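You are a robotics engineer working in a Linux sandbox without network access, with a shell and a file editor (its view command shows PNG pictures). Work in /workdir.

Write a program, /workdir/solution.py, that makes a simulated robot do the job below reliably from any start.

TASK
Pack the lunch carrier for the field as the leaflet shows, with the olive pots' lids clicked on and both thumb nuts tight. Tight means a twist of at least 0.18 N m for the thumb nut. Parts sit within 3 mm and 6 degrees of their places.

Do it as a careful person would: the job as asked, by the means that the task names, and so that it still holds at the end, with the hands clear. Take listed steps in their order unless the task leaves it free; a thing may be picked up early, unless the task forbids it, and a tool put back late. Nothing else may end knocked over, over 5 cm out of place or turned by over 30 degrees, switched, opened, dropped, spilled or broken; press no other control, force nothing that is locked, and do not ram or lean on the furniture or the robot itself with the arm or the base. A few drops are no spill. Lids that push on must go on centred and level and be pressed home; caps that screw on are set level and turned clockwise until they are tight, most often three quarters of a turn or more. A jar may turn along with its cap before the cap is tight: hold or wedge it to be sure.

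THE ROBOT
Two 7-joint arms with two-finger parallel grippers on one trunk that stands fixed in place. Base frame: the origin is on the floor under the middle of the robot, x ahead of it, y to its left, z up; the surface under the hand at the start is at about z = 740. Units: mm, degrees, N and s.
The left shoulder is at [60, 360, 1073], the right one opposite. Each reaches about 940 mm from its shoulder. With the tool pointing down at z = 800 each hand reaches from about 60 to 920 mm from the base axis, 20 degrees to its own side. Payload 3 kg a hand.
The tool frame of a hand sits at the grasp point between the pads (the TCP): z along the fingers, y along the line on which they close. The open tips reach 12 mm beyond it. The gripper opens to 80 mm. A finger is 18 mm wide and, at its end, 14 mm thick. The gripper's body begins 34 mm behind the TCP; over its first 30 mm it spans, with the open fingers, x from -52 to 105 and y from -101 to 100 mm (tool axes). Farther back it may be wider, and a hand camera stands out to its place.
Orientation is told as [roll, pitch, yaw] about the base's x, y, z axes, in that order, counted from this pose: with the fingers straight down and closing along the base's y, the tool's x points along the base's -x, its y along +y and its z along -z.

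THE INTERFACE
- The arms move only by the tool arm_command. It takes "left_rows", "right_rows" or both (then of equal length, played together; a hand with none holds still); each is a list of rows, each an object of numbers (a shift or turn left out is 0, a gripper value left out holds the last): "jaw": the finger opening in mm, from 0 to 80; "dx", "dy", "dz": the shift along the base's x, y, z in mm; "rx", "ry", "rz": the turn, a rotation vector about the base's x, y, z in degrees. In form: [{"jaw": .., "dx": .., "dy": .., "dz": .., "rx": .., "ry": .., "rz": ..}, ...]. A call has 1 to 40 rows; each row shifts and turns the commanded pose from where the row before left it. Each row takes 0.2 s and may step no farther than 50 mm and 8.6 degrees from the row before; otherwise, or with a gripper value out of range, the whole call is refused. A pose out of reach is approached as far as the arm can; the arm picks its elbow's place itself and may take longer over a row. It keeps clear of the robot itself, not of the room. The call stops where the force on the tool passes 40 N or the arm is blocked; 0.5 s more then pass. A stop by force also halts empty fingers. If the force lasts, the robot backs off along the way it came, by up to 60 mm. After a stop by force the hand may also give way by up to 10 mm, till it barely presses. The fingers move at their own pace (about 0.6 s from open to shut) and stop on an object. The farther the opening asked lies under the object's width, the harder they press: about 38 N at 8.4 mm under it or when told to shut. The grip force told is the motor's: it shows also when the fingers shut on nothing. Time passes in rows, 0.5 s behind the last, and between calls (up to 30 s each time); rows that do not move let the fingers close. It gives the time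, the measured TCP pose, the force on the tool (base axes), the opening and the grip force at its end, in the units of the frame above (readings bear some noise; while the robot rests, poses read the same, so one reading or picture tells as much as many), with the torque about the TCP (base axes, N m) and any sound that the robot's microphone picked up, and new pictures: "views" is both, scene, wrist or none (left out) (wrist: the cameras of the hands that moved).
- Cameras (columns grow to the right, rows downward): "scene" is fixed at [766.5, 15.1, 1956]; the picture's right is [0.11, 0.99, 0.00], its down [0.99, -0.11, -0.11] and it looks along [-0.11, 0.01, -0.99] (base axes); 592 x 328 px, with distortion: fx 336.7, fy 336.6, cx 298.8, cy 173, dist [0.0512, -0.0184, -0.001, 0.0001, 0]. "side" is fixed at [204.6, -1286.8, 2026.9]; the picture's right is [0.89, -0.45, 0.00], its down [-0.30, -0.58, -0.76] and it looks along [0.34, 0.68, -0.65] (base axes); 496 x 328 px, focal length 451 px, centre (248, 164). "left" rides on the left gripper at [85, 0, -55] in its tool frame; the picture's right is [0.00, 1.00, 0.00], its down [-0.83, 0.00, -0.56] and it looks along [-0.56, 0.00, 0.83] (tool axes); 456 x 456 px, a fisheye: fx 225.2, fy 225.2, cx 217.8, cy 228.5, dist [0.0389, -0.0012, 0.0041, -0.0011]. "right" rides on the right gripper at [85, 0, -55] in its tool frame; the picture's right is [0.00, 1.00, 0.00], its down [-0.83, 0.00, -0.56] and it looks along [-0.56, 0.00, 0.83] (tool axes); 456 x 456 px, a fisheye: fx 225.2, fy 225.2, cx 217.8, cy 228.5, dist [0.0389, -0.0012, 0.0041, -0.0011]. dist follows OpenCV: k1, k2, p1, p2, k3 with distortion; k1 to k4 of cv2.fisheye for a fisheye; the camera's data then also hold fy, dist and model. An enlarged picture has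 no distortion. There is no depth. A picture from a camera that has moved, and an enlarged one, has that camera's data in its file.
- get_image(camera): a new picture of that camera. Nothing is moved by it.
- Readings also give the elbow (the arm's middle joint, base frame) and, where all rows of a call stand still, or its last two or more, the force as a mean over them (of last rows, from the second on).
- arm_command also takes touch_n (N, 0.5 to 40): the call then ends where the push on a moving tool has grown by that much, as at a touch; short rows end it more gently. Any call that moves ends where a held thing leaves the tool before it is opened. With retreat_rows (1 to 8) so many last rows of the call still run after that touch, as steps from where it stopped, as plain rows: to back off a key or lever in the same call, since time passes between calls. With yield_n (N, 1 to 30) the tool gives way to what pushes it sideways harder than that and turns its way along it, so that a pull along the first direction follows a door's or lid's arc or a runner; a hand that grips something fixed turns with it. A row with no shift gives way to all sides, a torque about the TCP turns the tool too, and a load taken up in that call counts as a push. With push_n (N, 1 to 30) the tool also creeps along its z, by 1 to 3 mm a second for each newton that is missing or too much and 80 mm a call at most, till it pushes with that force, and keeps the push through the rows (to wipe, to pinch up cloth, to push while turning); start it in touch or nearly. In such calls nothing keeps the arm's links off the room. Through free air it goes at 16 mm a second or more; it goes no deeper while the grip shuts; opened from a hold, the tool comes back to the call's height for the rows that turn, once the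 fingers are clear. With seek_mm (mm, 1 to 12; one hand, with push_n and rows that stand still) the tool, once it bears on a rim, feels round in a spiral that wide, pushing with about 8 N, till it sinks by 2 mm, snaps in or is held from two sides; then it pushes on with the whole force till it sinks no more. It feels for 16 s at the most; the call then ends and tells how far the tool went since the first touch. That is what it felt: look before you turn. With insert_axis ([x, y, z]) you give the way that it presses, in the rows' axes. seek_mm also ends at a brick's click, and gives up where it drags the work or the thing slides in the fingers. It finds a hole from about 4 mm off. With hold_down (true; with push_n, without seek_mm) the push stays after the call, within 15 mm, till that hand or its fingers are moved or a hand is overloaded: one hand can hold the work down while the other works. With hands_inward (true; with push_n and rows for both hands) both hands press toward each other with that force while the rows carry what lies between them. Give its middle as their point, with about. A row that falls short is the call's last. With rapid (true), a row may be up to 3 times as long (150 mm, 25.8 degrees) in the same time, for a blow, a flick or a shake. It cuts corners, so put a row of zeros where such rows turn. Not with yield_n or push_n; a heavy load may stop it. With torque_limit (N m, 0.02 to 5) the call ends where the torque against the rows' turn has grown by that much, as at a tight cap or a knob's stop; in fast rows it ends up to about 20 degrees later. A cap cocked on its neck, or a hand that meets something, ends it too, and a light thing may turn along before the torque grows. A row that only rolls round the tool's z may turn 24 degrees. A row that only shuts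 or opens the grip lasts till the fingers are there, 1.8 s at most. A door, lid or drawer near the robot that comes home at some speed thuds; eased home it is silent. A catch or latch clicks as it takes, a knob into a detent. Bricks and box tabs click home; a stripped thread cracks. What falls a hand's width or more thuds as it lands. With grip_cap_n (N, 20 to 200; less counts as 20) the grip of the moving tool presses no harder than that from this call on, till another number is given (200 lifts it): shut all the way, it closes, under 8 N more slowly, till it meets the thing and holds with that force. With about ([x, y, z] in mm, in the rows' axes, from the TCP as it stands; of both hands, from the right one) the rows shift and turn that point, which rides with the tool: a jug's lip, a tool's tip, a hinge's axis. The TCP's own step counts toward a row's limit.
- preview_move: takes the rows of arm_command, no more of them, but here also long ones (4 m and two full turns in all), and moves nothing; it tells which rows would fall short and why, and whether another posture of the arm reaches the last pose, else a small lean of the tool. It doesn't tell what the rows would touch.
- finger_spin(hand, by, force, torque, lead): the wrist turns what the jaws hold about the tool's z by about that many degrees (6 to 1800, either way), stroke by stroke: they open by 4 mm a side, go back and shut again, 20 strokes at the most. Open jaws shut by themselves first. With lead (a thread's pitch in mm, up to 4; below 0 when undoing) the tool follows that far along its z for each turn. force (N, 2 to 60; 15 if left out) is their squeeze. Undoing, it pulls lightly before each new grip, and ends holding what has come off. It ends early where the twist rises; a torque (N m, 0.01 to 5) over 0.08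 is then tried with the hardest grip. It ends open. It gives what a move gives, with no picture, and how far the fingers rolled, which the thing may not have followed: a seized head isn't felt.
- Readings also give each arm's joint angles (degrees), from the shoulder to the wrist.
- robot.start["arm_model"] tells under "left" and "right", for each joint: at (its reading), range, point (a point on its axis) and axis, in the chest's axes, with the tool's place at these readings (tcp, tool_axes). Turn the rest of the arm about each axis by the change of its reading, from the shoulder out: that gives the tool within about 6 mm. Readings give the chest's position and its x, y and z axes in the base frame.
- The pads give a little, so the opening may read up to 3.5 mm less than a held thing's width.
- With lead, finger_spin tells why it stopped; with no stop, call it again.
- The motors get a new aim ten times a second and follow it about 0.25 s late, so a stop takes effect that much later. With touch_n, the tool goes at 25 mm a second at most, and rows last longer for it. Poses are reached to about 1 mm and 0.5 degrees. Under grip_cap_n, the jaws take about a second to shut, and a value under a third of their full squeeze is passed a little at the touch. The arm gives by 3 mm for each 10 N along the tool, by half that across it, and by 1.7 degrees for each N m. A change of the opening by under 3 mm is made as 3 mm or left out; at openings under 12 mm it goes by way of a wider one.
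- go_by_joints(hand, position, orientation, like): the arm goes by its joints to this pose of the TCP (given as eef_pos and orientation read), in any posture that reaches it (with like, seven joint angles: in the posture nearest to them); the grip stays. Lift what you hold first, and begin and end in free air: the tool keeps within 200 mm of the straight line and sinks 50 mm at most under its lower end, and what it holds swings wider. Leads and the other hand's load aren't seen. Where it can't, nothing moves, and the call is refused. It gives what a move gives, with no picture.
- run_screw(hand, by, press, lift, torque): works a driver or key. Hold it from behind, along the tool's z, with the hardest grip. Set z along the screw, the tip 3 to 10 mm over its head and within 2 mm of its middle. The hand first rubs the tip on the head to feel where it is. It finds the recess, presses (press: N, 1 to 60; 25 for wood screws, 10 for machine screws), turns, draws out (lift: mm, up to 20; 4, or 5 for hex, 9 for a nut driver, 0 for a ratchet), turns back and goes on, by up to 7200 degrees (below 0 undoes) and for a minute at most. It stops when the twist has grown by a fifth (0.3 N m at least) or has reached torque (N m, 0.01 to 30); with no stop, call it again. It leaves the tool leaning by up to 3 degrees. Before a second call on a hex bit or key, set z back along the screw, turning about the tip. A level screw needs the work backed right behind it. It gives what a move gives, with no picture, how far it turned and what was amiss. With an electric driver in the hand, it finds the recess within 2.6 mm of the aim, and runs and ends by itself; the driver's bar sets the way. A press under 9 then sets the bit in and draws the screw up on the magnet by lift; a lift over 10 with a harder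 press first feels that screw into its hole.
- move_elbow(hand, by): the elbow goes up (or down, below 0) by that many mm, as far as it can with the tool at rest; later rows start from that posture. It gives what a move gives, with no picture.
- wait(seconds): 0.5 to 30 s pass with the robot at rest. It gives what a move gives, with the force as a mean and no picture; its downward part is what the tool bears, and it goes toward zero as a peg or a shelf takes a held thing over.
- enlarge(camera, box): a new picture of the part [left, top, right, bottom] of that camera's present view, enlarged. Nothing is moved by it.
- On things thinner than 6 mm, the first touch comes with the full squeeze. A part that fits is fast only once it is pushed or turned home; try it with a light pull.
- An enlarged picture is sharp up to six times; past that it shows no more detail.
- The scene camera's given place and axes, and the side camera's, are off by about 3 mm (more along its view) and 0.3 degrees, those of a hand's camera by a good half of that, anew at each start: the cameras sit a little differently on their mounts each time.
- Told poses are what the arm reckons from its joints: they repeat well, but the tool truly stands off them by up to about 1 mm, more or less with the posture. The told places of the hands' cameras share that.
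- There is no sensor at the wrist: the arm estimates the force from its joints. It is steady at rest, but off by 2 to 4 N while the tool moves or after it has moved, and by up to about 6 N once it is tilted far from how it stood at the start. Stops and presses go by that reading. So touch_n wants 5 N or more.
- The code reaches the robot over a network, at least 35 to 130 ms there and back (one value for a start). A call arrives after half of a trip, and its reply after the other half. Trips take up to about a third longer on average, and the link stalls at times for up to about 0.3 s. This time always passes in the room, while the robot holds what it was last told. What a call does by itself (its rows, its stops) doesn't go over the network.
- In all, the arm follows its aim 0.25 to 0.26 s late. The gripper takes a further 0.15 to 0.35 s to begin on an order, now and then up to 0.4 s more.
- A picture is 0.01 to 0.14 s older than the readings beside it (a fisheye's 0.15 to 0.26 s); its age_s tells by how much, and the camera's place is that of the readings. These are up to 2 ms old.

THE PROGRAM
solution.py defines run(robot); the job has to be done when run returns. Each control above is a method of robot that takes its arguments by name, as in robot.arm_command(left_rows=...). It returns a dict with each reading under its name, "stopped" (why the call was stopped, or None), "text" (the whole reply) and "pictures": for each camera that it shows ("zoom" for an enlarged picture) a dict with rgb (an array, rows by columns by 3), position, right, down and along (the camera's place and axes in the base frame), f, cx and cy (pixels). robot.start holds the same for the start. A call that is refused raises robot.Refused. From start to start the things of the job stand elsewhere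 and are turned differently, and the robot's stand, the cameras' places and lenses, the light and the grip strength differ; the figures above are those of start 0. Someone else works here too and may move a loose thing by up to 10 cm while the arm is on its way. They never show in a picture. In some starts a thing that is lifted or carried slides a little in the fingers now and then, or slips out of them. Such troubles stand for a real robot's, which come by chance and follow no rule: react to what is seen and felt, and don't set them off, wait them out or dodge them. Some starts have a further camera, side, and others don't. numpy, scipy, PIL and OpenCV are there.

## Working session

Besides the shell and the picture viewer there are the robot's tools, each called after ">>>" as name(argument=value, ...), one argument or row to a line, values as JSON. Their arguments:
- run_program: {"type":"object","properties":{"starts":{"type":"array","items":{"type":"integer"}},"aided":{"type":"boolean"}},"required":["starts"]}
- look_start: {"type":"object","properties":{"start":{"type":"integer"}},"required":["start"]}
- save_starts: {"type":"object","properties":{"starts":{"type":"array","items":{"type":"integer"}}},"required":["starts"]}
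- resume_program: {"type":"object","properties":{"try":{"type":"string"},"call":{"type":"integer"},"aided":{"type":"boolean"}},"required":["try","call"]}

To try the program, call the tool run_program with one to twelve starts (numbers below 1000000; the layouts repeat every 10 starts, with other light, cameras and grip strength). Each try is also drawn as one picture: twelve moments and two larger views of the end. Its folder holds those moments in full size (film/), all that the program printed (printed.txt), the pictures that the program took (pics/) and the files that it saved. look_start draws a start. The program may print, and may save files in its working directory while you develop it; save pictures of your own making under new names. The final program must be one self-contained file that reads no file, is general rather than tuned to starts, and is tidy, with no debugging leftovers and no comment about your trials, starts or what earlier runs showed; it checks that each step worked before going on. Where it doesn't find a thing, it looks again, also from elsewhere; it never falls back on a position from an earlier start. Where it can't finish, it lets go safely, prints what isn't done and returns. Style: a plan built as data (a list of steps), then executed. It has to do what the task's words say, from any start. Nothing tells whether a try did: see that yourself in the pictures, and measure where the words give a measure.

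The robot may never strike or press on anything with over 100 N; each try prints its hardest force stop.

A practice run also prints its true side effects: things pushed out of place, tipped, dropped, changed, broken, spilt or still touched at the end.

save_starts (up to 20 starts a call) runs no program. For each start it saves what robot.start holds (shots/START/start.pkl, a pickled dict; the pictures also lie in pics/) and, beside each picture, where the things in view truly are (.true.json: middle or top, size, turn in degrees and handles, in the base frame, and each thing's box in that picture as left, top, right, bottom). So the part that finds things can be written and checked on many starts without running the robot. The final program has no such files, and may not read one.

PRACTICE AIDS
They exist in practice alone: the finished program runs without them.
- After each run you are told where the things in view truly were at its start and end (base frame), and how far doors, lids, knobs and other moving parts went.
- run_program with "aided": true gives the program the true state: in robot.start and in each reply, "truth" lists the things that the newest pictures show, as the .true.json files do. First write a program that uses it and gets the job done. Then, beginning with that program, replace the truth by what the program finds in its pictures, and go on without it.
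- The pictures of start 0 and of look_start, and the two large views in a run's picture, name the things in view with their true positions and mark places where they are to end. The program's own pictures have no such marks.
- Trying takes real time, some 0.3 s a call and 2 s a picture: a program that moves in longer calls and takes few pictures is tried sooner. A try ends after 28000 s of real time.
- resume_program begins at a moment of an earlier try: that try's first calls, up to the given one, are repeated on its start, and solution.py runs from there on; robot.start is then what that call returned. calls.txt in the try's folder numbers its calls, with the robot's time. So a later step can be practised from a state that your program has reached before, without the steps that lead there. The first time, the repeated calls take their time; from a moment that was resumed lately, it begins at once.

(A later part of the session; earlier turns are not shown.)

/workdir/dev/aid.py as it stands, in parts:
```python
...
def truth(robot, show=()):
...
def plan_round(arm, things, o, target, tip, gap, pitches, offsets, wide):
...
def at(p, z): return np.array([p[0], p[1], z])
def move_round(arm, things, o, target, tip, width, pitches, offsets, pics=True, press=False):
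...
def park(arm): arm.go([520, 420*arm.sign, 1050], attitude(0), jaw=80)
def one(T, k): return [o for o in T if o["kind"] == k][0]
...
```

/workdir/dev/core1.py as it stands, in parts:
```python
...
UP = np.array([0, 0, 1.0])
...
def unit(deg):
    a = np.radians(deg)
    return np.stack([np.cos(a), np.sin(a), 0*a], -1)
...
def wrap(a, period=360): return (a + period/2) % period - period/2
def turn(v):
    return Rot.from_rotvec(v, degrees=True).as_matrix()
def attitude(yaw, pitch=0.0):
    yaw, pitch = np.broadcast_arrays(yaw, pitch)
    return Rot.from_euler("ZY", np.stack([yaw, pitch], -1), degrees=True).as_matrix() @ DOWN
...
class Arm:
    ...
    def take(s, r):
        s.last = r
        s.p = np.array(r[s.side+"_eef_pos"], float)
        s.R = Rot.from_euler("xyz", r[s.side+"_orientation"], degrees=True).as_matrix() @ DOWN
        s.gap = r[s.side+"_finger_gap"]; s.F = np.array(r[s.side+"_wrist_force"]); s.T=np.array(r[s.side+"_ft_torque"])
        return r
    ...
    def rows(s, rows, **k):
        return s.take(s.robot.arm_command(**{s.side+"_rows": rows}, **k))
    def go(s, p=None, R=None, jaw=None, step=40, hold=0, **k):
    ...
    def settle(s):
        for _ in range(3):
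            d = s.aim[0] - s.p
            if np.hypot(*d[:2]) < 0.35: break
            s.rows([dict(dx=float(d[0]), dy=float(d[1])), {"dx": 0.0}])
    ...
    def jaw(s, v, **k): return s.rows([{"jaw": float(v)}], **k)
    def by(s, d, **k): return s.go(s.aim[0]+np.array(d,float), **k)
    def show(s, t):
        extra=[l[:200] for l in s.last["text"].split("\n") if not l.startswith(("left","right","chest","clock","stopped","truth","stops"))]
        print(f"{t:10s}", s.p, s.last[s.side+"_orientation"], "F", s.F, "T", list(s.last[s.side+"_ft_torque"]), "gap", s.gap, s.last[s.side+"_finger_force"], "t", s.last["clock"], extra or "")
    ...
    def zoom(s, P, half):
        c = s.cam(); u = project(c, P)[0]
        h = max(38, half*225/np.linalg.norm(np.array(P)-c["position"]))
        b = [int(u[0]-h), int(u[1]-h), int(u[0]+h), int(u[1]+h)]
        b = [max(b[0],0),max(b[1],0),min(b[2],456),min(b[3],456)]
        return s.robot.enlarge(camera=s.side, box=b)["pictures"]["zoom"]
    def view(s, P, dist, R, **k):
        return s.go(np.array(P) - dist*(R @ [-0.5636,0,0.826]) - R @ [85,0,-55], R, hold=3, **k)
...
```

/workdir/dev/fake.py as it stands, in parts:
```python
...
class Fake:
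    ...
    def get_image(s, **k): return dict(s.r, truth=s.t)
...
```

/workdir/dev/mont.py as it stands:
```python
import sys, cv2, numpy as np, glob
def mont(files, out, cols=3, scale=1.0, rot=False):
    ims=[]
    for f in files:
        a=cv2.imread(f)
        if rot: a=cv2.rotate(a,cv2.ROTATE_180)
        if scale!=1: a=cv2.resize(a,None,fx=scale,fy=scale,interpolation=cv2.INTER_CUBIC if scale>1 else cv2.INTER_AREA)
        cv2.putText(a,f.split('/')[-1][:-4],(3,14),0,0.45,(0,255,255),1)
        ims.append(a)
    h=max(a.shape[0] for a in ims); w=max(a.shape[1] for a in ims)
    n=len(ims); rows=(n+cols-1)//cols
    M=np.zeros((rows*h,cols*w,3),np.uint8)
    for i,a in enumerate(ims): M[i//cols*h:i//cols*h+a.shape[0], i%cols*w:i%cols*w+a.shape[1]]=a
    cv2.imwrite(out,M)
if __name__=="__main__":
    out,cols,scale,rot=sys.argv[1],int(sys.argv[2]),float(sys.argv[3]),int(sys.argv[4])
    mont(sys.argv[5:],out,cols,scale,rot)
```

```bash
cd /workdir; cut -c1-170 runs/013_start10/printed.txt | head -32; python3 dev/mont.py tmp/a.png 4 0.9 0 $(ls runs/013_start10/pics/*.png | grep -v -E "scene|000_")
```

```text
plan at [  5.    0.  120.    4.7]
STOP stopped in row 5 (right hand): the force on the tool changed by as much as was asked; the commanded pose now l
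touch      [774.6 -32.3 846.3] [0.1, 4.7, 120.2] F [-1.4  1.2  0.1] T [-0.09, -0.1, 0.1] gap 0.0 19.7 t 357.8 
press      [774.7 -32.2 846.1] [0.0, 4.7, 120.1] F [-2.3  0.7  2.8] T [-0.08, -0.08, 0.1] gap 0.0 20.2 t 358.9 
off aim [ 0.3 -0.1  2.7]
press      [774.8 -32.2 846. ] [0.0, 4.7, 120.1] F [-3.1  0.4  4.5] T [-0.07, -0.05, 0.11] gap 0.0 20.0 t 359.9 
off aim [0.4 0.1 4.2]
press      [774.9 -32.  846. ] [0.0, 4.7, 120.1] F [-3.7  0.   6.1] T [-0.06, -0.04, 0.11] gap 0.0 19.9 t 361.0 
off aim [ 0.4 -0.   5.5]
press      [774.9 -32.1 845.8] [-0.2, 4.6, 120.1] F [-3.2  1.1  9. ] T [-0.04, -0.03, 0.11] gap 0.0 19.3 t 362.1 
off aim [ 0.6 -0.   7. ]
press      [775.1 -32.1 845.8] [-0.2, 4.6, 120.1] F [-3.7  0.8 10.6] T [-0.02, -0.02, 0.11] gap 0.0 19.9 t 363.1 
off aim [0.7 0.1 8.2]
press      [775.2 -32.  845.5] [-0.2, 4.6, 120.1] F [-4.6  0.3 12.2] T [-0.02, 0.01, 0.11] gap 0.0 19.7 t 364.2 
plan at [-5.   0.  55.   4.8]
touch      [769.8  27.3 846. ] [0.0, -5.2, 55.1] F [-0.9  0.6  4.6] T [-0.05, -0.01, 0.08] gap 0.0 20.0 t 372.2 
off aim [-0.2  0.3  3.4]
press      [770.2  27.4 845.9] [0.0, -5.2, 55.1] F [-2.   0.4  6.7] T [-0.06, -0.04, 0.02] gap 0.0 19.9 t 373.2 
off aim [-0.2  0.5  4.6]
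press      [770.2  27.6 845.6] [-0.1, -5.2, 55.1] F [-1.9 -0.4  9.5] T [-0.07, -0.03, 0.03] gap 0.0 20.2 t 374.3 
off aim [-0.3  0.7  5.6]
press      [770.1  27.8 845.1] [-0.1, -5.2, 55.1] F [-2.5 -0.6 10.7] T [-0.09, -0.07, 0.02] gap 0.0 19.6 t 375.3 
off aim [-0.5  0.6  6.7]
press      [769.9  27.7 844.7] [-0.1, -5.3, 55.1] F [-1.   0.5 11.9] T [0.0, 0.03, 0.0] gap 0.0 20.4 t 376.4 ['heard: snap']
off aim [-0.2  0.8  8.2]
press      [770.2  27.9 844.7] [-0.1, -5.3, 55.1] F [-2.7 -1.  14. ] T [-0.04, 0.06, -0.01] gap 0.0 20.1 t 377.4 
off aim [-0.1  0.8  9.6]
press      [770.3  27.9 844.6] [-0.2, -5.3, 55.1] F [-1.6  0.3 15.4] T [-0.02, 0.06, 0.0] gap 0.0 19.9 t 378.5 
   true frame [772.0, -1.0, 835.0] -88.0 0 [740.0, 930.0]
   true blue [773.0, -2.0, 822.0] -88.0 0 [795.0, 849.0]
   true pot [774.0, -33.0, 816.0] -86.0 0 [802.0, 830.0]
   true pot [772.0, 28.0, 816.0] -87.0 0 [802.0, 830.0]
```

View /workdir/tmp/a.png

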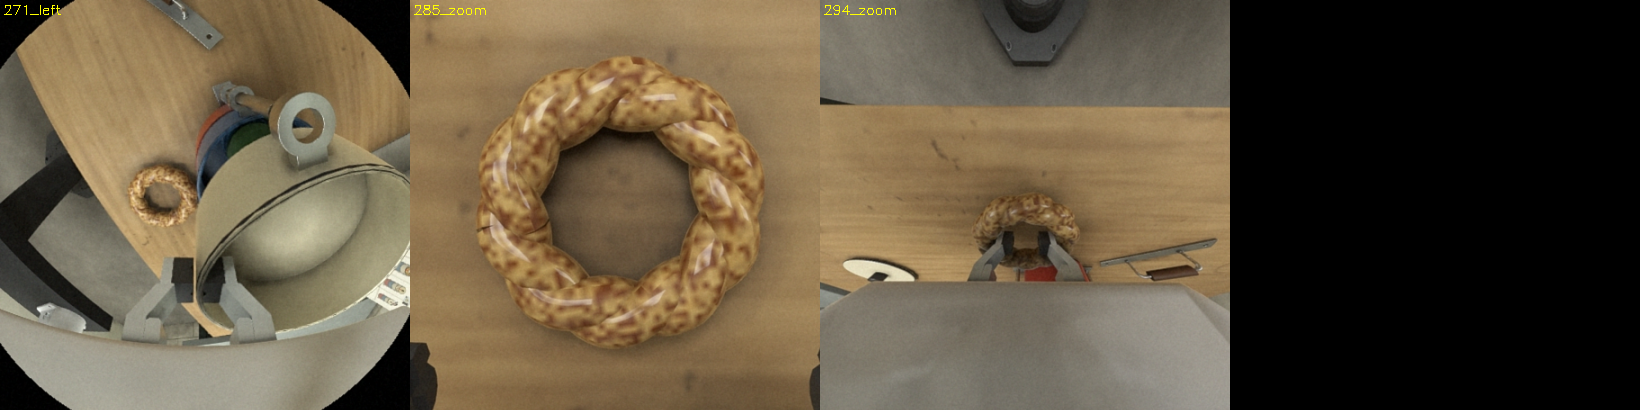

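```bash
cd /workdir; tail -16 runs/013_start10/calls.txt | head -5; cat dev/core1.py dev/aid.py > solution.py; cat >> solution.py <<'E'
def run(robot):
    L, R = Arm(robot,"left"), Arm(robot,"right")
    T = truth(robot, ("frame","cream","nut")); F = one(T,"frame"); B = one(T,"bread"); C = one(T,"cream")["p"]
    p0, R0, p1, R1 = plan_round(R, T, B, C + 7*UP, 7, 26, (-10,-5,0,5,10), (0,), 26)
    R.go(at(p0, 990), R0, jaw=12); R.go(p0 + 30*UP); R.go(p0, step=12, hold=1); R.settle()
    R.jaw(29); R.show("grip"); R.go(at(p0, 990)); R.go(at(p1, 990), R1, hold=3); R.zoom(R.p, 65)
    R.go(p1 + 60*UP, step=25, hold=1); R.settle(); robot.get_image(camera="right")
    R.go(p1 - 3*UP, step=4, touch_n=6); R.show("down"); print("   left over", R.p - p1)
    R.jaw(15); R.go(at(p1, 990)); B["p"] = C + 7*UP
    R.view(at(C,880), 240, attitude(200,30), jaw=80); R.zoom(at(C,880), 95)
    R.go(at(R.aim[0], 1000))
    move_round(R, [t for t in T], one(T,"cover"), C + 50*UP, 12, 25, (-10,-5,0,5,10), (0,))
    R.view(at(C,910), 240, attitude(200,30), jaw=80); R.zoom(at(C,910), 95)
    park(R); T = truth(robot, ("frame","cream","cover","bread")); F = one(T,"frame"); H = one(T,"handle")
    y0 = wrap(H["yaw"]+90, 180) - 90; y1 = wrap(F["yaw"]+90, 180) - 90
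    p0 = at(H["p"], 740+34+4); p1 = at(F["p"], 918+34+4)
    L.go(at(p0, 990), attitude(y0), jaw=30); L.go(p0 + 30*UP); L.go(p0, step=12, hold=1); L.settle()
    L.jaw(0, grip_cap_n=200); L.show("grip"); L.go(at(p0, 1000)); L.go(at(p1, 1000), attitude(y1), hold=3, views="wrist")
    L.go(p1 + 17*UP, step=10, hold=3); L.settle(); robot.get_image(camera="left"); L.zoom(at(F["p"], 930) - 79*unit(y1), 22)
    for k in range(9):
        r = L.go(p1 + 3*UP + (0 if k == 0 else 1.2*unit(100*k)), step=2, touch_n=5); L.show("in")
        if not r["stopped"]: break
        L.by([0,0,2])
    L.go(p1 - 4*UP, step=1, touch_n=6); L.show("seated"); robot.get_image(camera="left")
    L.jaw(25); L.go(at(p1, 1000)); park(L)
    R.view(at(C,920), 240, attitude(200,30), jaw=80); R.zoom(at(C,920), 105); park(R)
    truth(robot, ("frame","cover","handle","nut"))
E
```

```text
238 415.2 s arm_command
239 416.6 s arm_command
240 420.1 s arm_command
241 420.2 s get_image
242 424.7 s arm_command
```

>>> resume_program(
  try="runs/013_start10",
  call=241,
  aided=true,
)

```text
start 10: the program ran to its end; ended at 558 s after 84 calls; force stops 0; side effects: none; picture: runs/014_start10/film.png
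truly, at the start (base frame, mm): carrier frame middle [810.0, 20.0, 835.0], turned -90.0 degrees; red lunch tin middle [911.0, 245.0, 767.0], turned -75.0 degrees; stuffed pepper middle [596.0, 341.0, 759.0], turned -81.0 degrees; stuffed pepper middle [594.0, 273.0, 759.0], turned -66.0 degrees; stuffed pepper middle [615.0, 200.0, 759.0], turned -50.0 degrees; stuffed pepper middle [697.0, 73.0, 759.0], turned -11.0 degrees; blue lunch tin middle [819.0, -183.0, 767.0], turned -94.0 degrees; olive pot middle [623.0, -159.0, 754.0], turned -91.0 degrees; olive pot middle [705.0, -142.0, 754.0], turned -98.0 degrees; cream lunch tin middle [784.0, 453.0, 767.0], turned 1.0 degrees; sesame bread ring middle [639.0, -29.0, 752.0], turned -78.0 degrees; carrier lid middle [821.0, -373.0, 751.0], turned -99.0 degrees; carrier handle middle [741.0, 219.0, 761.0], turned -64.0 degrees; olive pot lid middle [605.0, -294.0, 745.0], turned -93.0 degrees; olive pot lid middle [688.0, -289.0, 745.0], turned -112.0 degrees; thumb nut middle [607.0, -391.0, 746.0], turned -78.0 degrees
truly, at the end (base frame, mm): carrier frame middle [785.0, 7.0, 835.0], turned -89.0 degrees; red lunch tin middle [785.0, 7.0, 772.0], turned -89.0 degrees; blue lunch tin middle [786.0, 6.0, 822.0], turned -89.0 degrees; cream lunch tin middle [786.0, 7.0, 872.0], turned -89.0 degrees; carrier lid middle [785.0, 7.0, 906.0], turned -70.0 degrees; carrier handle middle [640.0, 53.0, 761.0], turned -111.0 degrees; thumb nut middle [607.0, -391.0, 746.0], turned -78.0 degrees; thumb nut middle [662.0, -375.0, 746.0], turned -95.0 degrees
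1]
in         [781.2  13.5 966.9] [0.1, 0.1, -87.1] F [0.  2.2 0.6] T [-0.35, 0.02, 0.0] gap 14.1 36.3 t 525.1 
!! slack -6.346076468387196
off aim [-3.5  6.4 -1.4]
!! slack -5.451259405364681
STOP stopped in row 4 (left hand): the force on the tool changed by as much as was asked; the commanded pose now li
off aim [-3.9  6.7  0.1]
in         [781.3  14.  966.9] [0.1, 0.1, -87.1] F [-1.3  1.2  1.8] T [-0.23, -0.1, 0.06] gap 14.1 35.8 t 527.4 
!! slack -6.353210979604
off aim [-4.   6.9 -0.2]
!! slack -3.8112833279143388
STOP stopped in row 5 (left hand): the force on the tool changed by as much as was asked; the commanded pose now li
off aim [-4.2  7.   0.8]
in         [780.7  14.4 967. ] [0.1, 0.1, -87.1] F [-0.6  0.7  0.1] T [-0.25, 0.0, 0.09] gap 14.1 36.2 t 529.9 
!! slack -5.931390981772097
off aim [-3.4  6.4  0.1]
!! slack -4.882803837853544
STOP stopped in row 4 (left hand): the force on the tool changed by as much as was asked; the commanded pose now li
off aim [-3.9  5.4 -0.6]
in         [781.   12.7 966.8] [0.2, 0.1, -87.1] F [-1.1  2.4  1.1] T [-0.35, -0.1, -0.03] gap 14.1 36.2 t 532.0 
!! slack -6.126412517668882
off aim [-4.3  6.8 -1.3]
!! slack -6.149398550919841
STOP stopped in row 4 (left hand): the force on the tool changed by as much as was asked; the commanded pose now li
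off aim [-3.8  6.3 -0.9]
in         [781.3  13.5 966.9] [0.1, 0.1, -87.1] F [-1.1  3.2  2.2] T [-0.45, -0.17, -0.04] gap 14.1 36.3 t 534.3 
!! slack -6.403106745803257
off aim [-3.8  6.2 -1.5]
!! slack -4.639305223912061
STOP stopped in row 3 (left hand): the force on the tool changed by as much as was asked; the commanded pose now li
off aim [-3.9  6.   0.5]
in         [781.2  13.5 966.5] [0.1, 0.1, -87.1] F [-1.6  1.3 -1. ] T [-0.24, -0.15, -0.01] gap 14.1 36.0 t 536.4 
!! slack -6.045119930399892
off aim [-4.   5.9 -0.1]
!! slack -4.100328055002478
STOP stopped in row 7 (left hand): the force on the tool changed by as much as was asked; the commanded pose now li
off aim [-4.   6.  -0.2]
seated     [781.1  13.5 966.4] [0.1, 0.1, -87.1] F [-0.5  2.1 -0.5] T [-0.38, -0.1, -0.01] gap 14.1 36.1 t 539.4 
!! slack -11.361742769622651
off aim [ -5.    7.1 -20.7]
off aim [ -5.4   7.4 -20.9]
   true frame [785.0, 7.0, 835.0] -89.0 0 [740.0, 930.0]
   true cover [785.0, 7.0, 906.0] -70.0 0 [895.0, 917.0]
   true handle [640.0, 53.0, 761.0] -111.0 0 [740.0, 781.0]
   true nut [607.0, -391.0, 746.0] -78.0 0 [740.0, 753.0]
   true nut [662.0, -375.0, 746.0] -95.0 0 [740.0, 753.0]
```

```bash
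cd /workdir; cut -c1-170 runs/014_start10/printed.txt | head -22; python3 dev/mont.py tmp/a.png 4 0.9 0 $(ls runs/014_start10/pics/*.png | grep -v -E "scene|000_")
```

```text
   true frame [785.0, 7.0, 835.0] -89.0 0 [740.0, 930.0]
   true cream [786.0, 8.0, 872.0] -89.0 0 [845.0, 899.0]
   true nut [607.0, -391.0, 746.0] -78.0 0 [740.0, 753.0]
   true nut [662.0, -375.0, 746.0] -95.0 0 [740.0, 753.0]
plan bread [-5.   0.  60.  65.   8.   4.1]
grip       [638.6 -29.3 759. ] [0.2, -4.8, 60.1] F [-0.6  0.1 -0.5] T [-0.1, -0.13, 0.0] gap 24.9 0.1 t 435.0 
!! slack -1.8130484321287668
off aim [-2.4 -0.9 -1.1]
off aim [-0.3 -0.1  2.8]
down       [785.5   7.4 870.8] [0.1, -4.9, 64.8] F [-0.6  0.2  2.8] T [-0.02, -0.05, -0.05] gap 24.9 0.0 t 448.3 
   left over [-0.3 -0.1 -0.2]
!! slack -1.8130484321287668
plan cover [-5.  0. 35. 65.  8.  5.]
grip       [ 820.8 -373.3  764. ] [0.1, -5.0, 34.9] F [-0.9 -0.7 -0.5] T [-0.03, -0.17, 0.17] gap 25.5 17.9 t 468.4 
!! slack -1.8130484321287668
above      [785.5   7.8 949.2] [0.1, -5.3, 64.8] F [-0.9  0.5 -1.9] T [0.08, -0.05, 0.05] gap 25.5 18.0 t 478.5 
off aim [-0.5  0.8  2.6]
down       [785.3   8.3 918.6] [0.1, -5.4, 64.8] F [-1.1 -0.2  2.6] T [-0.01, 0.0, 0.2] gap 25.5 18.6 t 482.7 
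   left over [-0.5  0.8 -0.4]
open       [785.5   8.  916.7] [0.1, -5.1, 64.8] F [-1.   0.2  1.3] T [-0.08, -0.11, 0.23] gap 30.3 0.1 t 483.9 
out        [786.    7.8 947.5] [0.1, -5.1, 64.8] F [-1.4 -0.8 -1. ] T [0.15, -0.03, 0.3] gap 30.3 0.0 t 485.4 
!! slack -1.8130484321287668
```

View /workdir/tmp/a.png

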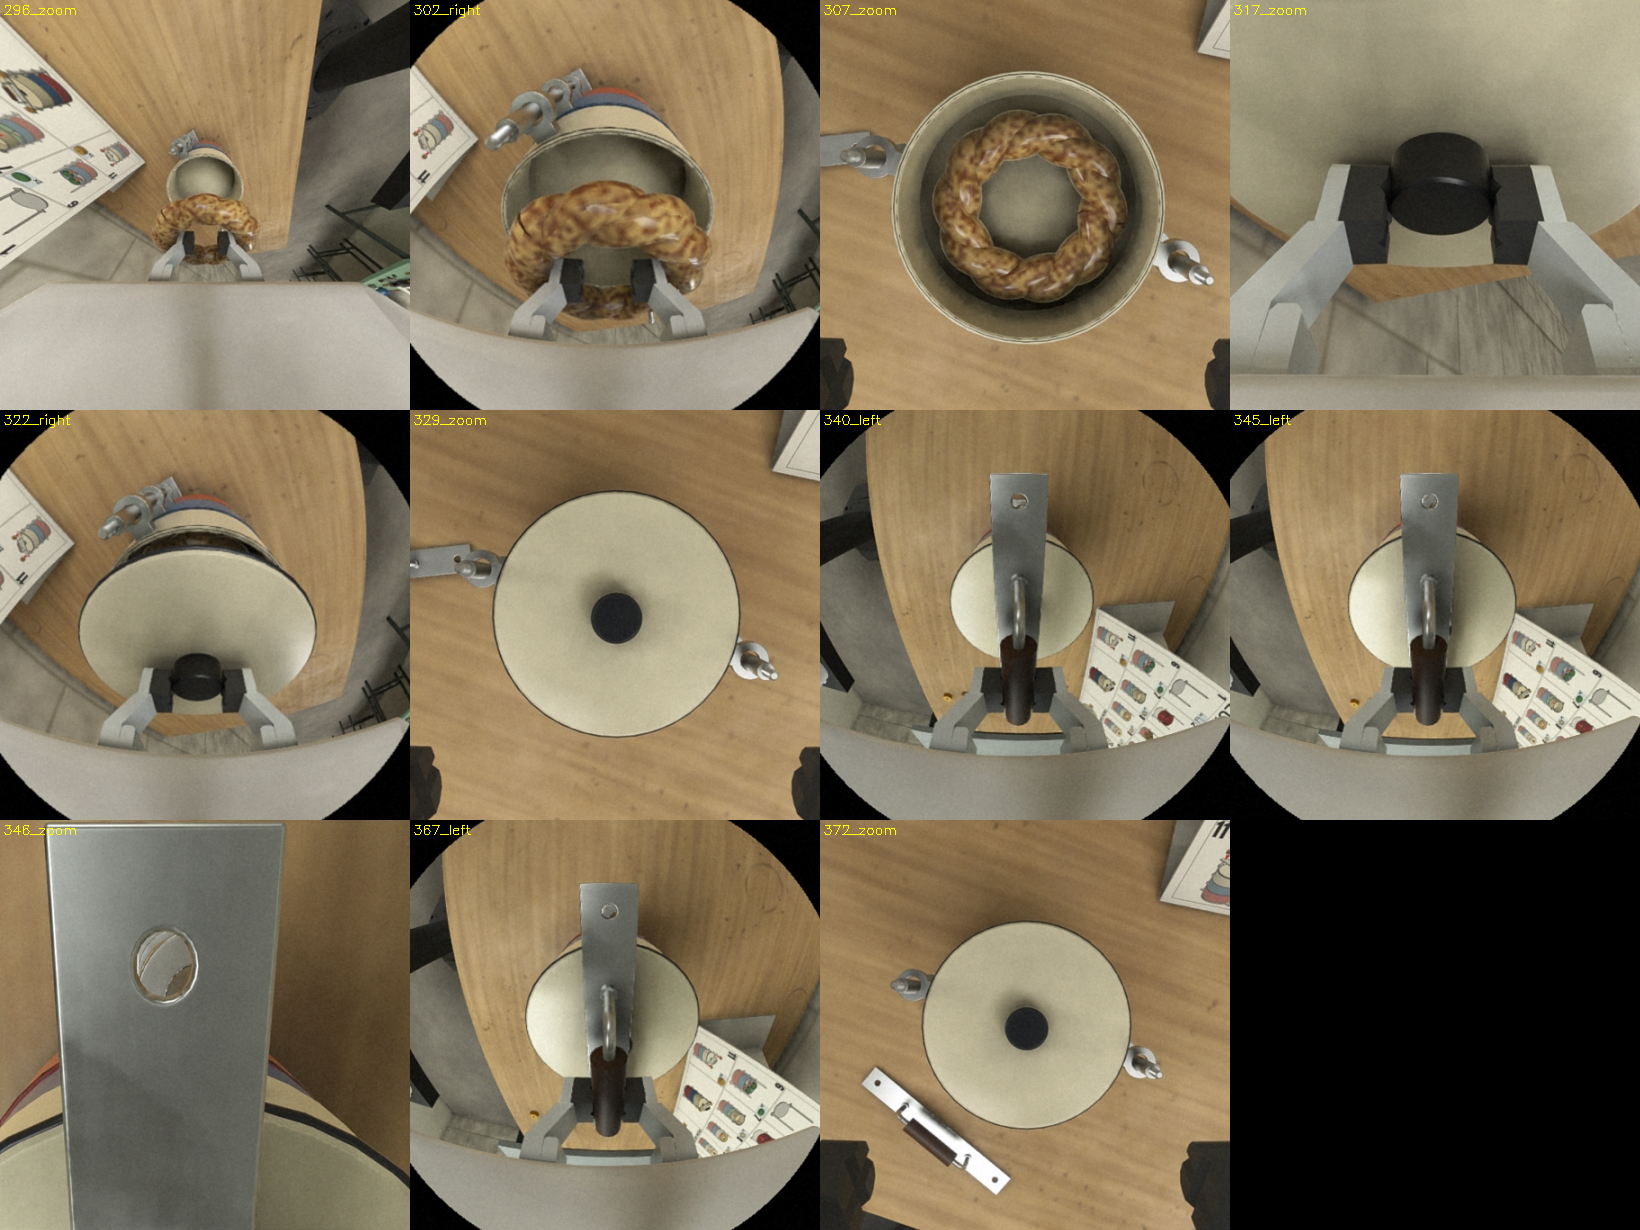

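```bash
cd /workdir; grep get_image runs/014_start10/calls.txt | tail -7; cat dev/core1.py dev/aid.py > solution.py; cat >> solution.py <<'E'
def run(robot):
    L, R = Arm(robot,"left"), Arm(robot,"right")
    T = truth(robot, ("frame","cream","cover","bread")); F = one(T,"frame"); H = one(T,"handle")
    y0 = wrap(H["yaw"]+90, 180) - 90; y1 = wrap(F["yaw"]+90, 180) - 90
    p0 = at(H["p"], 740+34); p1 = at(F["p"], 918+34)
    R0 = turn(12*unit(y0)) @ attitude(y0); R1 = turn(12*unit(y1)) @ attitude(y1); print(R1)
    p0 = p0 - 4*R0[:,2]; p1 = p1 - 4*R1[:,2]
    L.go(at(p0, 990), R0, jaw=30); L.go(p0 + 30*UP); L.go(p0, step=12, hold=1); L.settle()
    L.jaw(0, grip_cap_n=200); L.show("grip"); L.go(at(p0, 1000)); L.go(at(p1, 1000), R1, hold=3, views="wrist")
    L.go(p1 + 17*UP, step=10, hold=3); L.settle(); L.zoom(at(F["p"], 930) - 79*unit(y1), 22)
    for k in range(9):
        r = L.go(p1 + 4*UP + (0 if k == 0 else 1.2*unit(100*k)), step=2, touch_n=5); L.show("in")
        if not r["stopped"]: break
        L.by([0,0,2])
    L.go(p1 - 4*UP, step=1, touch_n=6); L.show("seated"); print("   left over", L.p - p1); L.zoom(at(F["p"], 930) - 79*unit(y1), 22)
    L.jaw(25); L.go(at(p1, 1000)); park(L)
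    R.view(at(C:=F["p"],920), 240, attitude(200,30), jaw=80); R.zoom(at(C,920), 105); park(R)
    T = truth(robot, ("frame","cover","handle","nut")); F = one(T,"frame"); N = one(T,"nut")
    S = at(F["p"], 930) + 79*unit(F["yaw"])
    p0 = N["p"] + 15*UP; p1 = S + 15*UP; M = attitude(90)
    R.go(at(p0, 900), M, jaw=40); R.go(p0 + 30*UP); R.go(p0, step=12, hold=1); R.settle(); R.jaw(0, grip_cap_n=25); R.show("grip")
    R.go(at(p0, 990)); R.go(at(p1, 990), hold=3); R.zoom(R.p + [0,0,-8], 25); R.go(p1 + 5*UP, step=15, hold=3); R.settle(); R.zoom(R.p + [0,0,-15], 25)
    R.go(p1 - 8*UP, step=1, touch_n=5); R.show("touch"); print("   left over", R.p - p1); R.zoom(R.p + [0,0,-15], 25)
E
```

```text
242 420.4 s get_image
256 444.4 s get_image
275 478.7 s get_image
283 497.6 s get_image
297 516.1 s get_image
318 539.5 s get_image
325 558.0 s get_image
```

>>> resume_program(
  try="runs/014_start10",
  call=283,
  aided=true,
)

```text
start 10: the program ran to its end; ended at 562 s after 37 calls; force stops 0; side effects: lc nut0 is still touched; picture: runs/015_start10/film.png
truly, at the start (base frame, mm): carrier frame middle [810.0, 20.0, 835.0], turned -90.0 degrees; red lunch tin middle [911.0, 245.0, 767.0], turned -75.0 degrees; stuffed pepper middle [596.0, 341.0, 759.0], turned -81.0 degrees; stuffed pepper middle [594.0, 273.0, 759.0], turned -66.0 degrees; stuffed pepper middle [615.0, 200.0, 759.0], turned -50.0 degrees; stuffed pepper middle [697.0, 73.0, 759.0], turned -11.0 degrees; blue lunch tin middle [819.0, -183.0, 767.0], turned -94.0 degrees; olive pot middle [623.0, -159.0, 754.0], turned -91.0 degrees; olive pot middle [705.0, -142.0, 754.0], turned -98.0 degrees; cream lunch tin middle [784.0, 453.0, 767.0], turned 1.0 degrees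; sesame bread ring middle [639.0, -29.0, 752.0], turned -78.0 degrees; carrier lid middle [821.0, -373.0, 751.0], turned -99.0 degrees; carrier handle middle [741.0, 219.0, 761.0], turned -64.0 degrees; olive pot lid middle [605.0, -294.0, 745.0], turned -93.0 degrees; olive pot lid middle [688.0, -289.0, 745.0], turned -112.0 degrees; thumb nut middle [607.0, -391.0, 746.0], turned -78.0 degrees
truly, at the end (base frame, mm): carrier frame middle [785.0, 7.0, 835.0], turned -89.0 degrees; red lunch tin middle [785.0, 7.0, 772.0], turned -89.0 degrees; blue lunch tin middle [786.0, 6.0, 822.0], turned -89.0 degrees; cream lunch tin middle [786.0, 7.0, 872.0], turned -89.0 degrees; carrier lid middle [786.0, 8.0, 906.0], turned -69.0 degrees; carrier handle middle [785.0, 8.0, 938.0], turned -89.0 degrees; thumb nut middle [787.0, -72.0, 933.0], turned -67.0 degrees; thumb nut middle [662.0, -375.0, 746.0], turned -95.0 degrees; lunch carrier leaflet middle [1064.0, -271.0, 873.0], turned -81.0 degrees
   true frame [785.0, 7.0, 835.0] -89.0 0 [740.0, 930.0]
   true cream [786.0, 7.0, 872.0] -89.0 0 [845.0, 899.0]
   true bread [786.0, 6.0, 864.0] -77.0 0 [852.0, 876.0]
   true cover [786.0, 8.0, 906.0] -69.0 0 [895.0, 917.0]
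[[-0.   1.   0.2]
 [ 1.   0.   0. ]
 [ 0.   0.2 -1. ]]
grip       [740.1 218.6 778.2] [12.2, 0.1, -63.9] F [-0.1  1.4 -1. ] T [-0.2, -0.16, 0.06] gap 14.1 35.9 t 506.1 
in         [783.9   7.5 958.9] [12.1, -0.2, -88.8] F [-1.   2.2  0.9] T [-0.27, -0.13, 0.07] gap 14.1 35.6 t 517.9 
STOP stopped in row 8 (left hand): the force on the tool changed by as much as was asked; the commanded pose now li
seated     [784.1   7.2 955.5] [12.1, 0.0, -88.8] F [-0.2  2.3  3.6] T [-0.19, -0.02, 0.1] gap 14.1 35.8 t 520.3 
   left over [-0.1  0.2 -0.4]
off aim [-1.2 -1.8  1.4]
   true frame [785.0, 7.0, 835.0] -89.0 0 [740.0, 930.0]
   true cover [786.0, 8.0, 906.0] -69.0 0 [895.0, 917.0]
   true handle [785.0, 8.0, 938.0] -89.0 0 [918.0, 959.0]
   true nut [607.0, -391.0, 746.0] -78.0 0 [740.0, 753.0]
   true nut [662.0, -375.0, 746.0] -95.0 0 [740.0, 753.0]
off aim [-0.9 -2.4  1.7]
off aim [-1.  -2.   1.4]
off aim [-1.1 -2.   1.8]
grip       [ 606.8 -391.5  756.8] [-0.2, -0.1, 90.1] F [-1.3 -0.1 -0.3] T [0.09, 0.02, -0.08] gap 25.8 23.3 t 550.0 
STOP stopped in row 13 (right hand): the force on the tool changed by as much as was asked; the commanded pose now 
touch      [786.6 -71.9 943.2] [-0.1, 0.0, 90.1] F [-0.1  0.7 -1.2] T [0.04, 0.13, 0.25] gap 24.6 20.9 t 561.6 
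   left over [ 0.2  0.1 -1.8]
```

```bash
cd /workdir; tail -1 runs/015_start10/calls.txt; python3 dev/mont.py tmp/a.png 4 0.9 0 $(ls runs/015_start10/pics/*.png | grep -v -E "scene|000_")
```

```text
320 561.8 s enlarge
```

View /workdir/tmp/a.png

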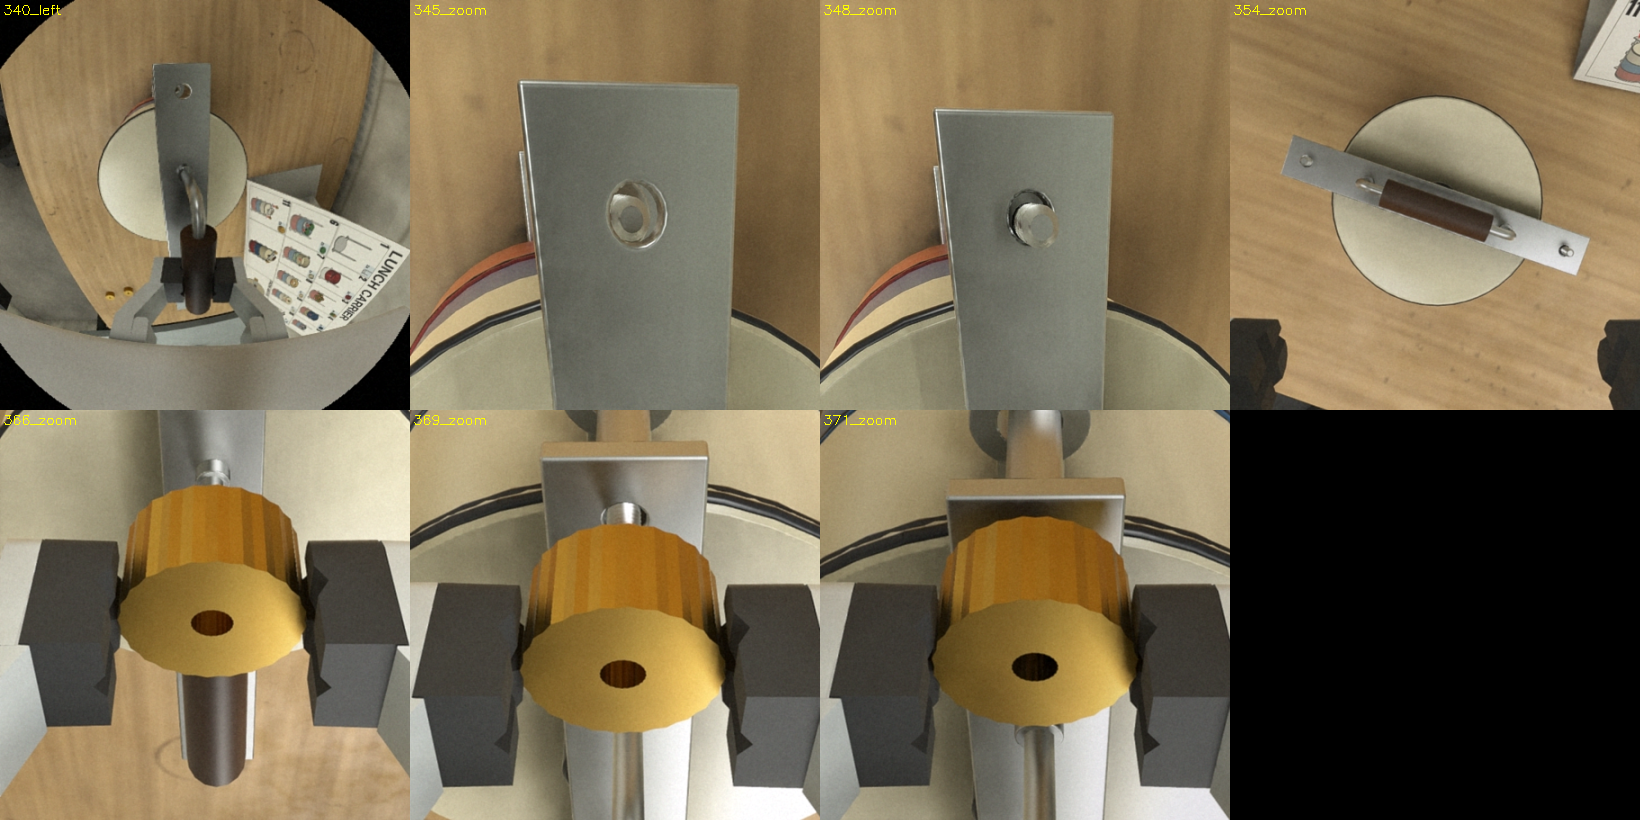

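```bash
cd /workdir; cat dev/core1.py dev/aid.py > solution.py; cat >> solution.py <<'E'
def tr(r):
    t = r.get("truth"); t = t["things"] if isinstance(t, dict) else t
    for o in t:
        if o["name"] in ("thumb nut","carrier frame","carrier handle") and o["centre"][2] > 800: print("    ", {k:v for k,v in o.items() if k not in ("box","size")})
def run(robot):
    L, R = Arm(robot,"left"), Arm(robot,"right")
    for by in (90, 360, 900, 900):
        R.take(robot.finger_spin(hand="right", by=by, force=15, torque=0.26, lead=0.8)); R.show("spin"); print(R.last["stopped"], [k for k in R.last if not k.startswith(("left","right","chest"))])
        tr(robot.get_image(camera="right"))
E
```

```text
(no output)
```

>>> resume_program(
  try="runs/015_start10",
  call=320,
  aided=true,
)

```text
start 10: the program ran to its end; ended at 731 s after 8 calls; force stops 0; side effects: none; picture: runs/016_start10/film.png
truly, at the start (base frame, mm): carrier frame middle [810.0, 20.0, 835.0], turned -90.0 degrees; red lunch tin middle [911.0, 245.0, 767.0], turned -75.0 degrees; stuffed pepper middle [596.0, 341.0, 759.0], turned -81.0 degrees; stuffed pepper middle [594.0, 273.0, 759.0], turned -66.0 degrees; stuffed pepper middle [615.0, 200.0, 759.0], turned -50.0 degrees; stuffed pepper middle [697.0, 73.0, 759.0], turned -11.0 degrees; blue lunch tin middle [819.0, -183.0, 767.0], turned -94.0 degrees; olive pot middle [623.0, -159.0, 754.0], turned -91.0 degrees; olive pot middle [705.0, -142.0, 754.0], turned -98.0 degrees; cream lunch tin middle [784.0, 453.0, 767.0], turned 1.0 degrees; sesame bread ring middle [639.0, -29.0, 752.0], turned -78.0 degrees; carrier lid middle [821.0, -373.0, 751.0], turned -99.0 degrees; carrier handle middle [741.0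, 219.0, 761.0], turned -64.0 degrees; olive pot lid middle [605.0, -294.0, 745.0], turned -93.0 degrees; olive pot lid middle [688.0, -289.0, 745.0], turned -112.0 degrees; thumb nut middle [607.0, -391.0, 746.0], turned -78.0 degrees
truly, at the end (base frame, mm): carrier frame middle [787.0, 5.0, 835.0], turned -88.0 degrees; red lunch tin middle [787.0, 5.0, 772.0], turned -88.0 degrees; blue lunch tin middle [787.0, 4.0, 822.0], turned -88.0 degrees; cream lunch tin middle [788.0, 6.0, 872.0], turned -88.0 degrees; carrier lid middle [788.0, 6.0, 906.0], turned -69.0 degrees; carrier handle middle [786.0, 6.0, 938.0], turned -88.0 degrees; thumb nut middle [789.0, -74.0, 928.0], turned -73.0 degrees; thumb nut middle [662.0, -375.0, 746.0], turned -95.0 degrees; lunch carrier leaflet middle [1064.0, -271.0, 873.0], turned -81.0 degrees
spin       [786.4 -71.9 943.1] [-0.1, -0.1, 0.0] F [-0.5  0.1 -0.5] T [0.01, 0.03, 0.17] gap 38.7 0.1 t 569.1 ['fingers rolled: 90.0', 'strokes: 2']
None ['stopped', 'text', 'clock', 'stops so far', 'fingers rolled', 'strokes', 'truth', 'pictures']
     {'name': 'carrier frame', 'centre': [786.0, 7.0, 835.0], 'yaw': -89.0, 'tilt': 0, 'foot_top_z': [740.0, 930.0]}
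     {'name': 'carrier handle', 'centre': [785.0, 7.0, 938.0], 'yaw': -89.0, 'tilt': 0, 'foot_top_z': [918.0, 959.0]}
     {'name': 'thumb nut', 'centre': [787.0, -72.0, 933.0], 'yaw': -157.0, 'tilt': 0, 'foot_top_z': [926.0, 939.0]}
spin       [787.2 -71.5 941.9] [-0.4, -0.5, 0.0] F [-1.9  0.9 -0.6] T [-0.19, -0.25, 0.11] gap 38.7 0.1 t 598.5 ['fingers rolled: 360.0', 'strokes: 3']
None ['stopped', 'text', 'clock', 'stops so far', 'fingers rolled', 'strokes', 'truth', 'pictures']
     {'name': 'carrier frame', 'centre': [786.0, 7.0, 835.0], 'yaw': -88.0, 'tilt': 0, 'foot_top_z': [740.0, 930.0]}
     {'name': 'carrier handle', 'centre': [785.0, 7.0, 938.0], 'yaw': -88.0, 'tilt': 0, 'foot_top_z': [918.0, 959.0]}
     {'name': 'thumb nut', 'centre': [788.0, -72.0, 932.0], 'yaw': -157.0, 'tilt': 0, 'foot_top_z': [925.0, 938.0]}
spin       [787.7 -72.2 940.6] [-0.9, -0.3, -0.5] F [-0.4  0.6 -0.6] T [-0.08, 0.09, 0.07] gap 38.7 0.1 t 661.5 ['fingers rolled: 900.0', 'strokes: 6']
None ['stopped', 'text', 'clock', 'stops so far', 'fingers rolled', 'strokes', 'truth', 'pictures']
     {'name': 'carrier frame', 'centre': [786.0, 6.0, 835.0], 'yaw': -88.0, 'tilt': 0, 'foot_top_z': [740.0, 930.0]}
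     {'name': 'carrier handle', 'centre': [786.0, 7.0, 938.0], 'yaw': -88.0, 'tilt': 0, 'foot_top_z': [918.0, 959.0]}
     {'name': 'thumb nut', 'centre': [789.0, -73.0, 930.0], 'yaw': 22.0, 'tilt': 0, 'foot_top_z': [923.0, 936.0]}
spin       [788.7 -73.1 938.9] [-1.0, 0.7, 83.2] F [-0.7  1.4 -0.1] T [-0.08, 0.1, 0.23] gap 38.7 0.2 t 730.9 ['fingers rolled: 804.0', 'strokes: 7']
the twist at the wrist rose to the torque asked for ['stopped', 'text', 'clock', 'stops so far', 'fingers rolled', 'strokes', 'truth', 'pictures']
     {'name': 'carrier frame', 'centre': [787.0, 5.0, 835.0], 'yaw': -88.0, 'tilt': 0, 'foot_top_z': [740.0, 930.0]}
     {'name': 'carrier handle', 'centre': [786.0, 6.0, 938.0], 'yaw': -88.0, 'tilt': 0, 'foot_top_z': [918.0, 959.0]}
     {'name': 'thumb nut', 'centre': [789.0, -74.0, 928.0], 'yaw': -73.0, 'tilt': 0, 'foot_top_z': [922.0, 935.0]}
```

```bash
cd /workdir; cat dev/core1.py dev/aid.py > solution.py; cat >> solution.py <<'E'
def tr(r):
    t = r.get("truth"); t = t["things"] if isinstance(t, dict) else t
    for o in t:
        if o["name"] in ("thumb nut","carrier frame") and o["centre"][2] > 800: print("    ", o["name"], o["centre"], o["yaw"])
def run(robot):
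    L, R = Arm(robot,"left"), Arm(robot,"right")
    R.jaw(0, grip_cap_n=200); R.show("grip")
    for d in [2]*6 + [4]*3 + [-4]*12:
        R.rows([{"rz": d}, {"dx":0.0}, {"dx":0.0}]); print(d, R.last["right_orientation"], R.last["right_ft_torque"], R.last["right_wrist_force"], R.gap, R.last.get("heard"))
    tr(robot.get_image(camera="right"))
E
tail -1 runs/016_start10/calls.txt
```

```text
328 731.1 s get_image
```

>>> resume_program(
  try="runs/016_start10",
  call=328,
  aided=true,
)

```text
start 10: the program ran to its end; ended at 759 s after 23 calls; force stops 0; side effects: lc nut0 is still touched; picture: runs/017_start10/film.png
truly, at the start (base frame, mm): carrier frame middle [810.0, 20.0, 835.0], turned -90.0 degrees; red lunch tin middle [911.0, 245.0, 767.0], turned -75.0 degrees; stuffed pepper middle [596.0, 341.0, 759.0], turned -81.0 degrees; stuffed pepper middle [594.0, 273.0, 759.0], turned -66.0 degrees; stuffed pepper middle [615.0, 200.0, 759.0], turned -50.0 degrees; stuffed pepper middle [697.0, 73.0, 759.0], turned -11.0 degrees; blue lunch tin middle [819.0, -183.0, 767.0], turned -94.0 degrees; olive pot middle [623.0, -159.0, 754.0], turned -91.0 degrees; olive pot middle [705.0, -142.0, 754.0], turned -98.0 degrees; cream lunch tin middle [784.0, 453.0, 767.0], turned 1.0 degrees; sesame bread ring middle [639.0, -29.0, 752.0], turned -78.0 degrees; carrier lid middle [821.0, -373.0, 751.0], turned -99.0 degrees; carrier handle middle [741.0, 219.0, 761.0], turned -64.0 degrees; olive pot lid middle [605.0, -294.0, 745.0], turned -93.0 degrees; olive pot lid middle [688.0, -289.0, 745.0], turned -112.0 degrees; thumb nut middle [607.0, -391.0, 746.0], turned -78.0 degrees
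truly, at the end (base frame, mm): carrier frame middle [810.0, 3.0, 835.0], turned -106.0 degrees; red lunch tin middle [810.0, 4.0, 772.0], turned -106.0 degrees; blue lunch tin middle [810.0, 3.0, 822.0], turned -106.0 degrees; cream lunch tin middle [811.0, 4.0, 872.0], turned -106.0 degrees; carrier lid middle [811.0, 4.0, 906.0], turned -86.0 degrees; carrier handle middle [809.0, 4.0, 938.0], turned -106.0 degrees; thumb nut middle [789.0, -73.0, 928.0], turned -96.0 degrees; thumb nut middle [662.0, -375.0, 746.0], turned -95.0 degrees; lunch carrier leaflet middle [1064.0, -271.0, 873.0], turned -81.0 degrees
grip       [788.7 -73.3 938.9] [-1.0, 0.7, 83.2] F [-0.7  1.4  0.1] T [-0.08, 0.11, 0.2] gap 24.3 36.0 t 732.4 
2 [-0.9, 0.7, 84.5] [-0.1, 0.14, -0.17] [0.1, 2.0, -1.3] 24.3 None
2 [-0.8, 0.6, 86.6] [-0.11, 0.09, -0.27] [-0.9, 1.9, 0.4] 24.3 None
2 [-0.9, 0.7, 88.8] [0.03, 0.1, -0.21] [0.5, 2.1, 0.2] 24.6 None
2 [-0.8, 0.6, 90.7] [-0.01, 0.04, -0.33] [-0.4, 1.9, 0.8] 24.6 None
2 [-0.8, 0.6, 92.6] [0.04, -0.23, -0.29] [-3.0, 2.8, 1.1] 24.3 None
2 [-0.8, 0.8, 94.7] [-0.32, -0.19, -0.12] [-3.0, 2.7, 1.4] 24.6 None
4 [-0.8, 0.8, 99.1] [0.01, -0.34, -0.1] [-2.4, 0.8, 1.2] 24.6 None
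4 [-0.8, 0.8, 103.0] [-0.03, -0.04, 0.0] [-1.3, -0.2, 1.0] 24.6 None
4 [-0.7, 0.8, 107.1] [-0.12, -0.11, 0.23] [-1.3, 1.7, -0.2] 24.3 None
-4 [-0.9, 0.6, 103.3] [-0.1, -0.18, 0.11] [-1.3, 0.7, -0.2] 24.3 None
-4 [-0.8, 0.6, 99.5] [-0.06, -0.08, 0.2] [-1.8, 0.0, 0.1] 24.3 None
-4 [-0.8, 0.6, 95.6] [-0.19, -0.15, 0.27] [-1.1, 1.1, -0.6] 24.3 None
-4 [-0.9, 0.8, 91.6] [-0.02, -0.05, 0.41] [-0.2, 0.6, -1.0] 24.3 None
-4 [-0.8, 0.9, 87.7] [-0.04, -0.07, 0.56] [-1.5, 0.4, -1.8] 24.3 None
-4 [-0.8, 0.7, 83.9] [-0.19, -0.01, 0.39] [-0.6, -0.2, -0.6] 24.3 None
-4 [-0.9, 0.8, 79.6] [-0.06, 0.17, 0.37] [-1.7, 1.4, -0.8] 24.6 None
-4 [-0.8, 0.6, 76.0] [-0.03, -0.1, 0.46] [-5.0, 2.2, -1.4] 24.6 None
-4 [-0.8, 0.6, 71.5] [-0.21, 0.06, 0.25] [-2.0, 2.8, -0.5] 24.6 None
-4 [-1.0, 0.6, 67.7] [0.05, -0.13, 0.33] [-3.0, 2.7, -0.2] 24.6 None
-4 [-0.8, 0.6, 64.0] [-0.25, -0.26, 0.33] [-7.0, 4.1, 0.5] 24.6 None
-4 [-0.9, 0.4, 59.8] [-0.19, 0.13, 0.18] [-3.3, 4.3, -0.4] 24.6 None
     carrier frame [810.0, 3.0, 835.0] -106.0
     thumb nut [789.0, -73.0, 928.0] -96.0
```

```bash
cd /workdir; python3 - <<'E'
import sys; sys.path.insert(0,'dev')
import cv2, numpy as np
ims=[]
for n in range(20):
    a=cv2.imread(f'shots/{n}/pics/000_{"right" if n%2 else "left"}.png')[:330]
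    a=cv2.resize(a,None,fx=0.8,fy=0.8,interpolation=cv2.INTER_AREA); cv2.putText(a,str(n),(3,16),0,0.6,(0,255,255),2); ims.append(a)
cv2.imwrite('tmp/a.png',np.vstack([np.hstack(ims[i:i+5]) for i in range(0,20,5)]))
E
```

```text
(no output)
```

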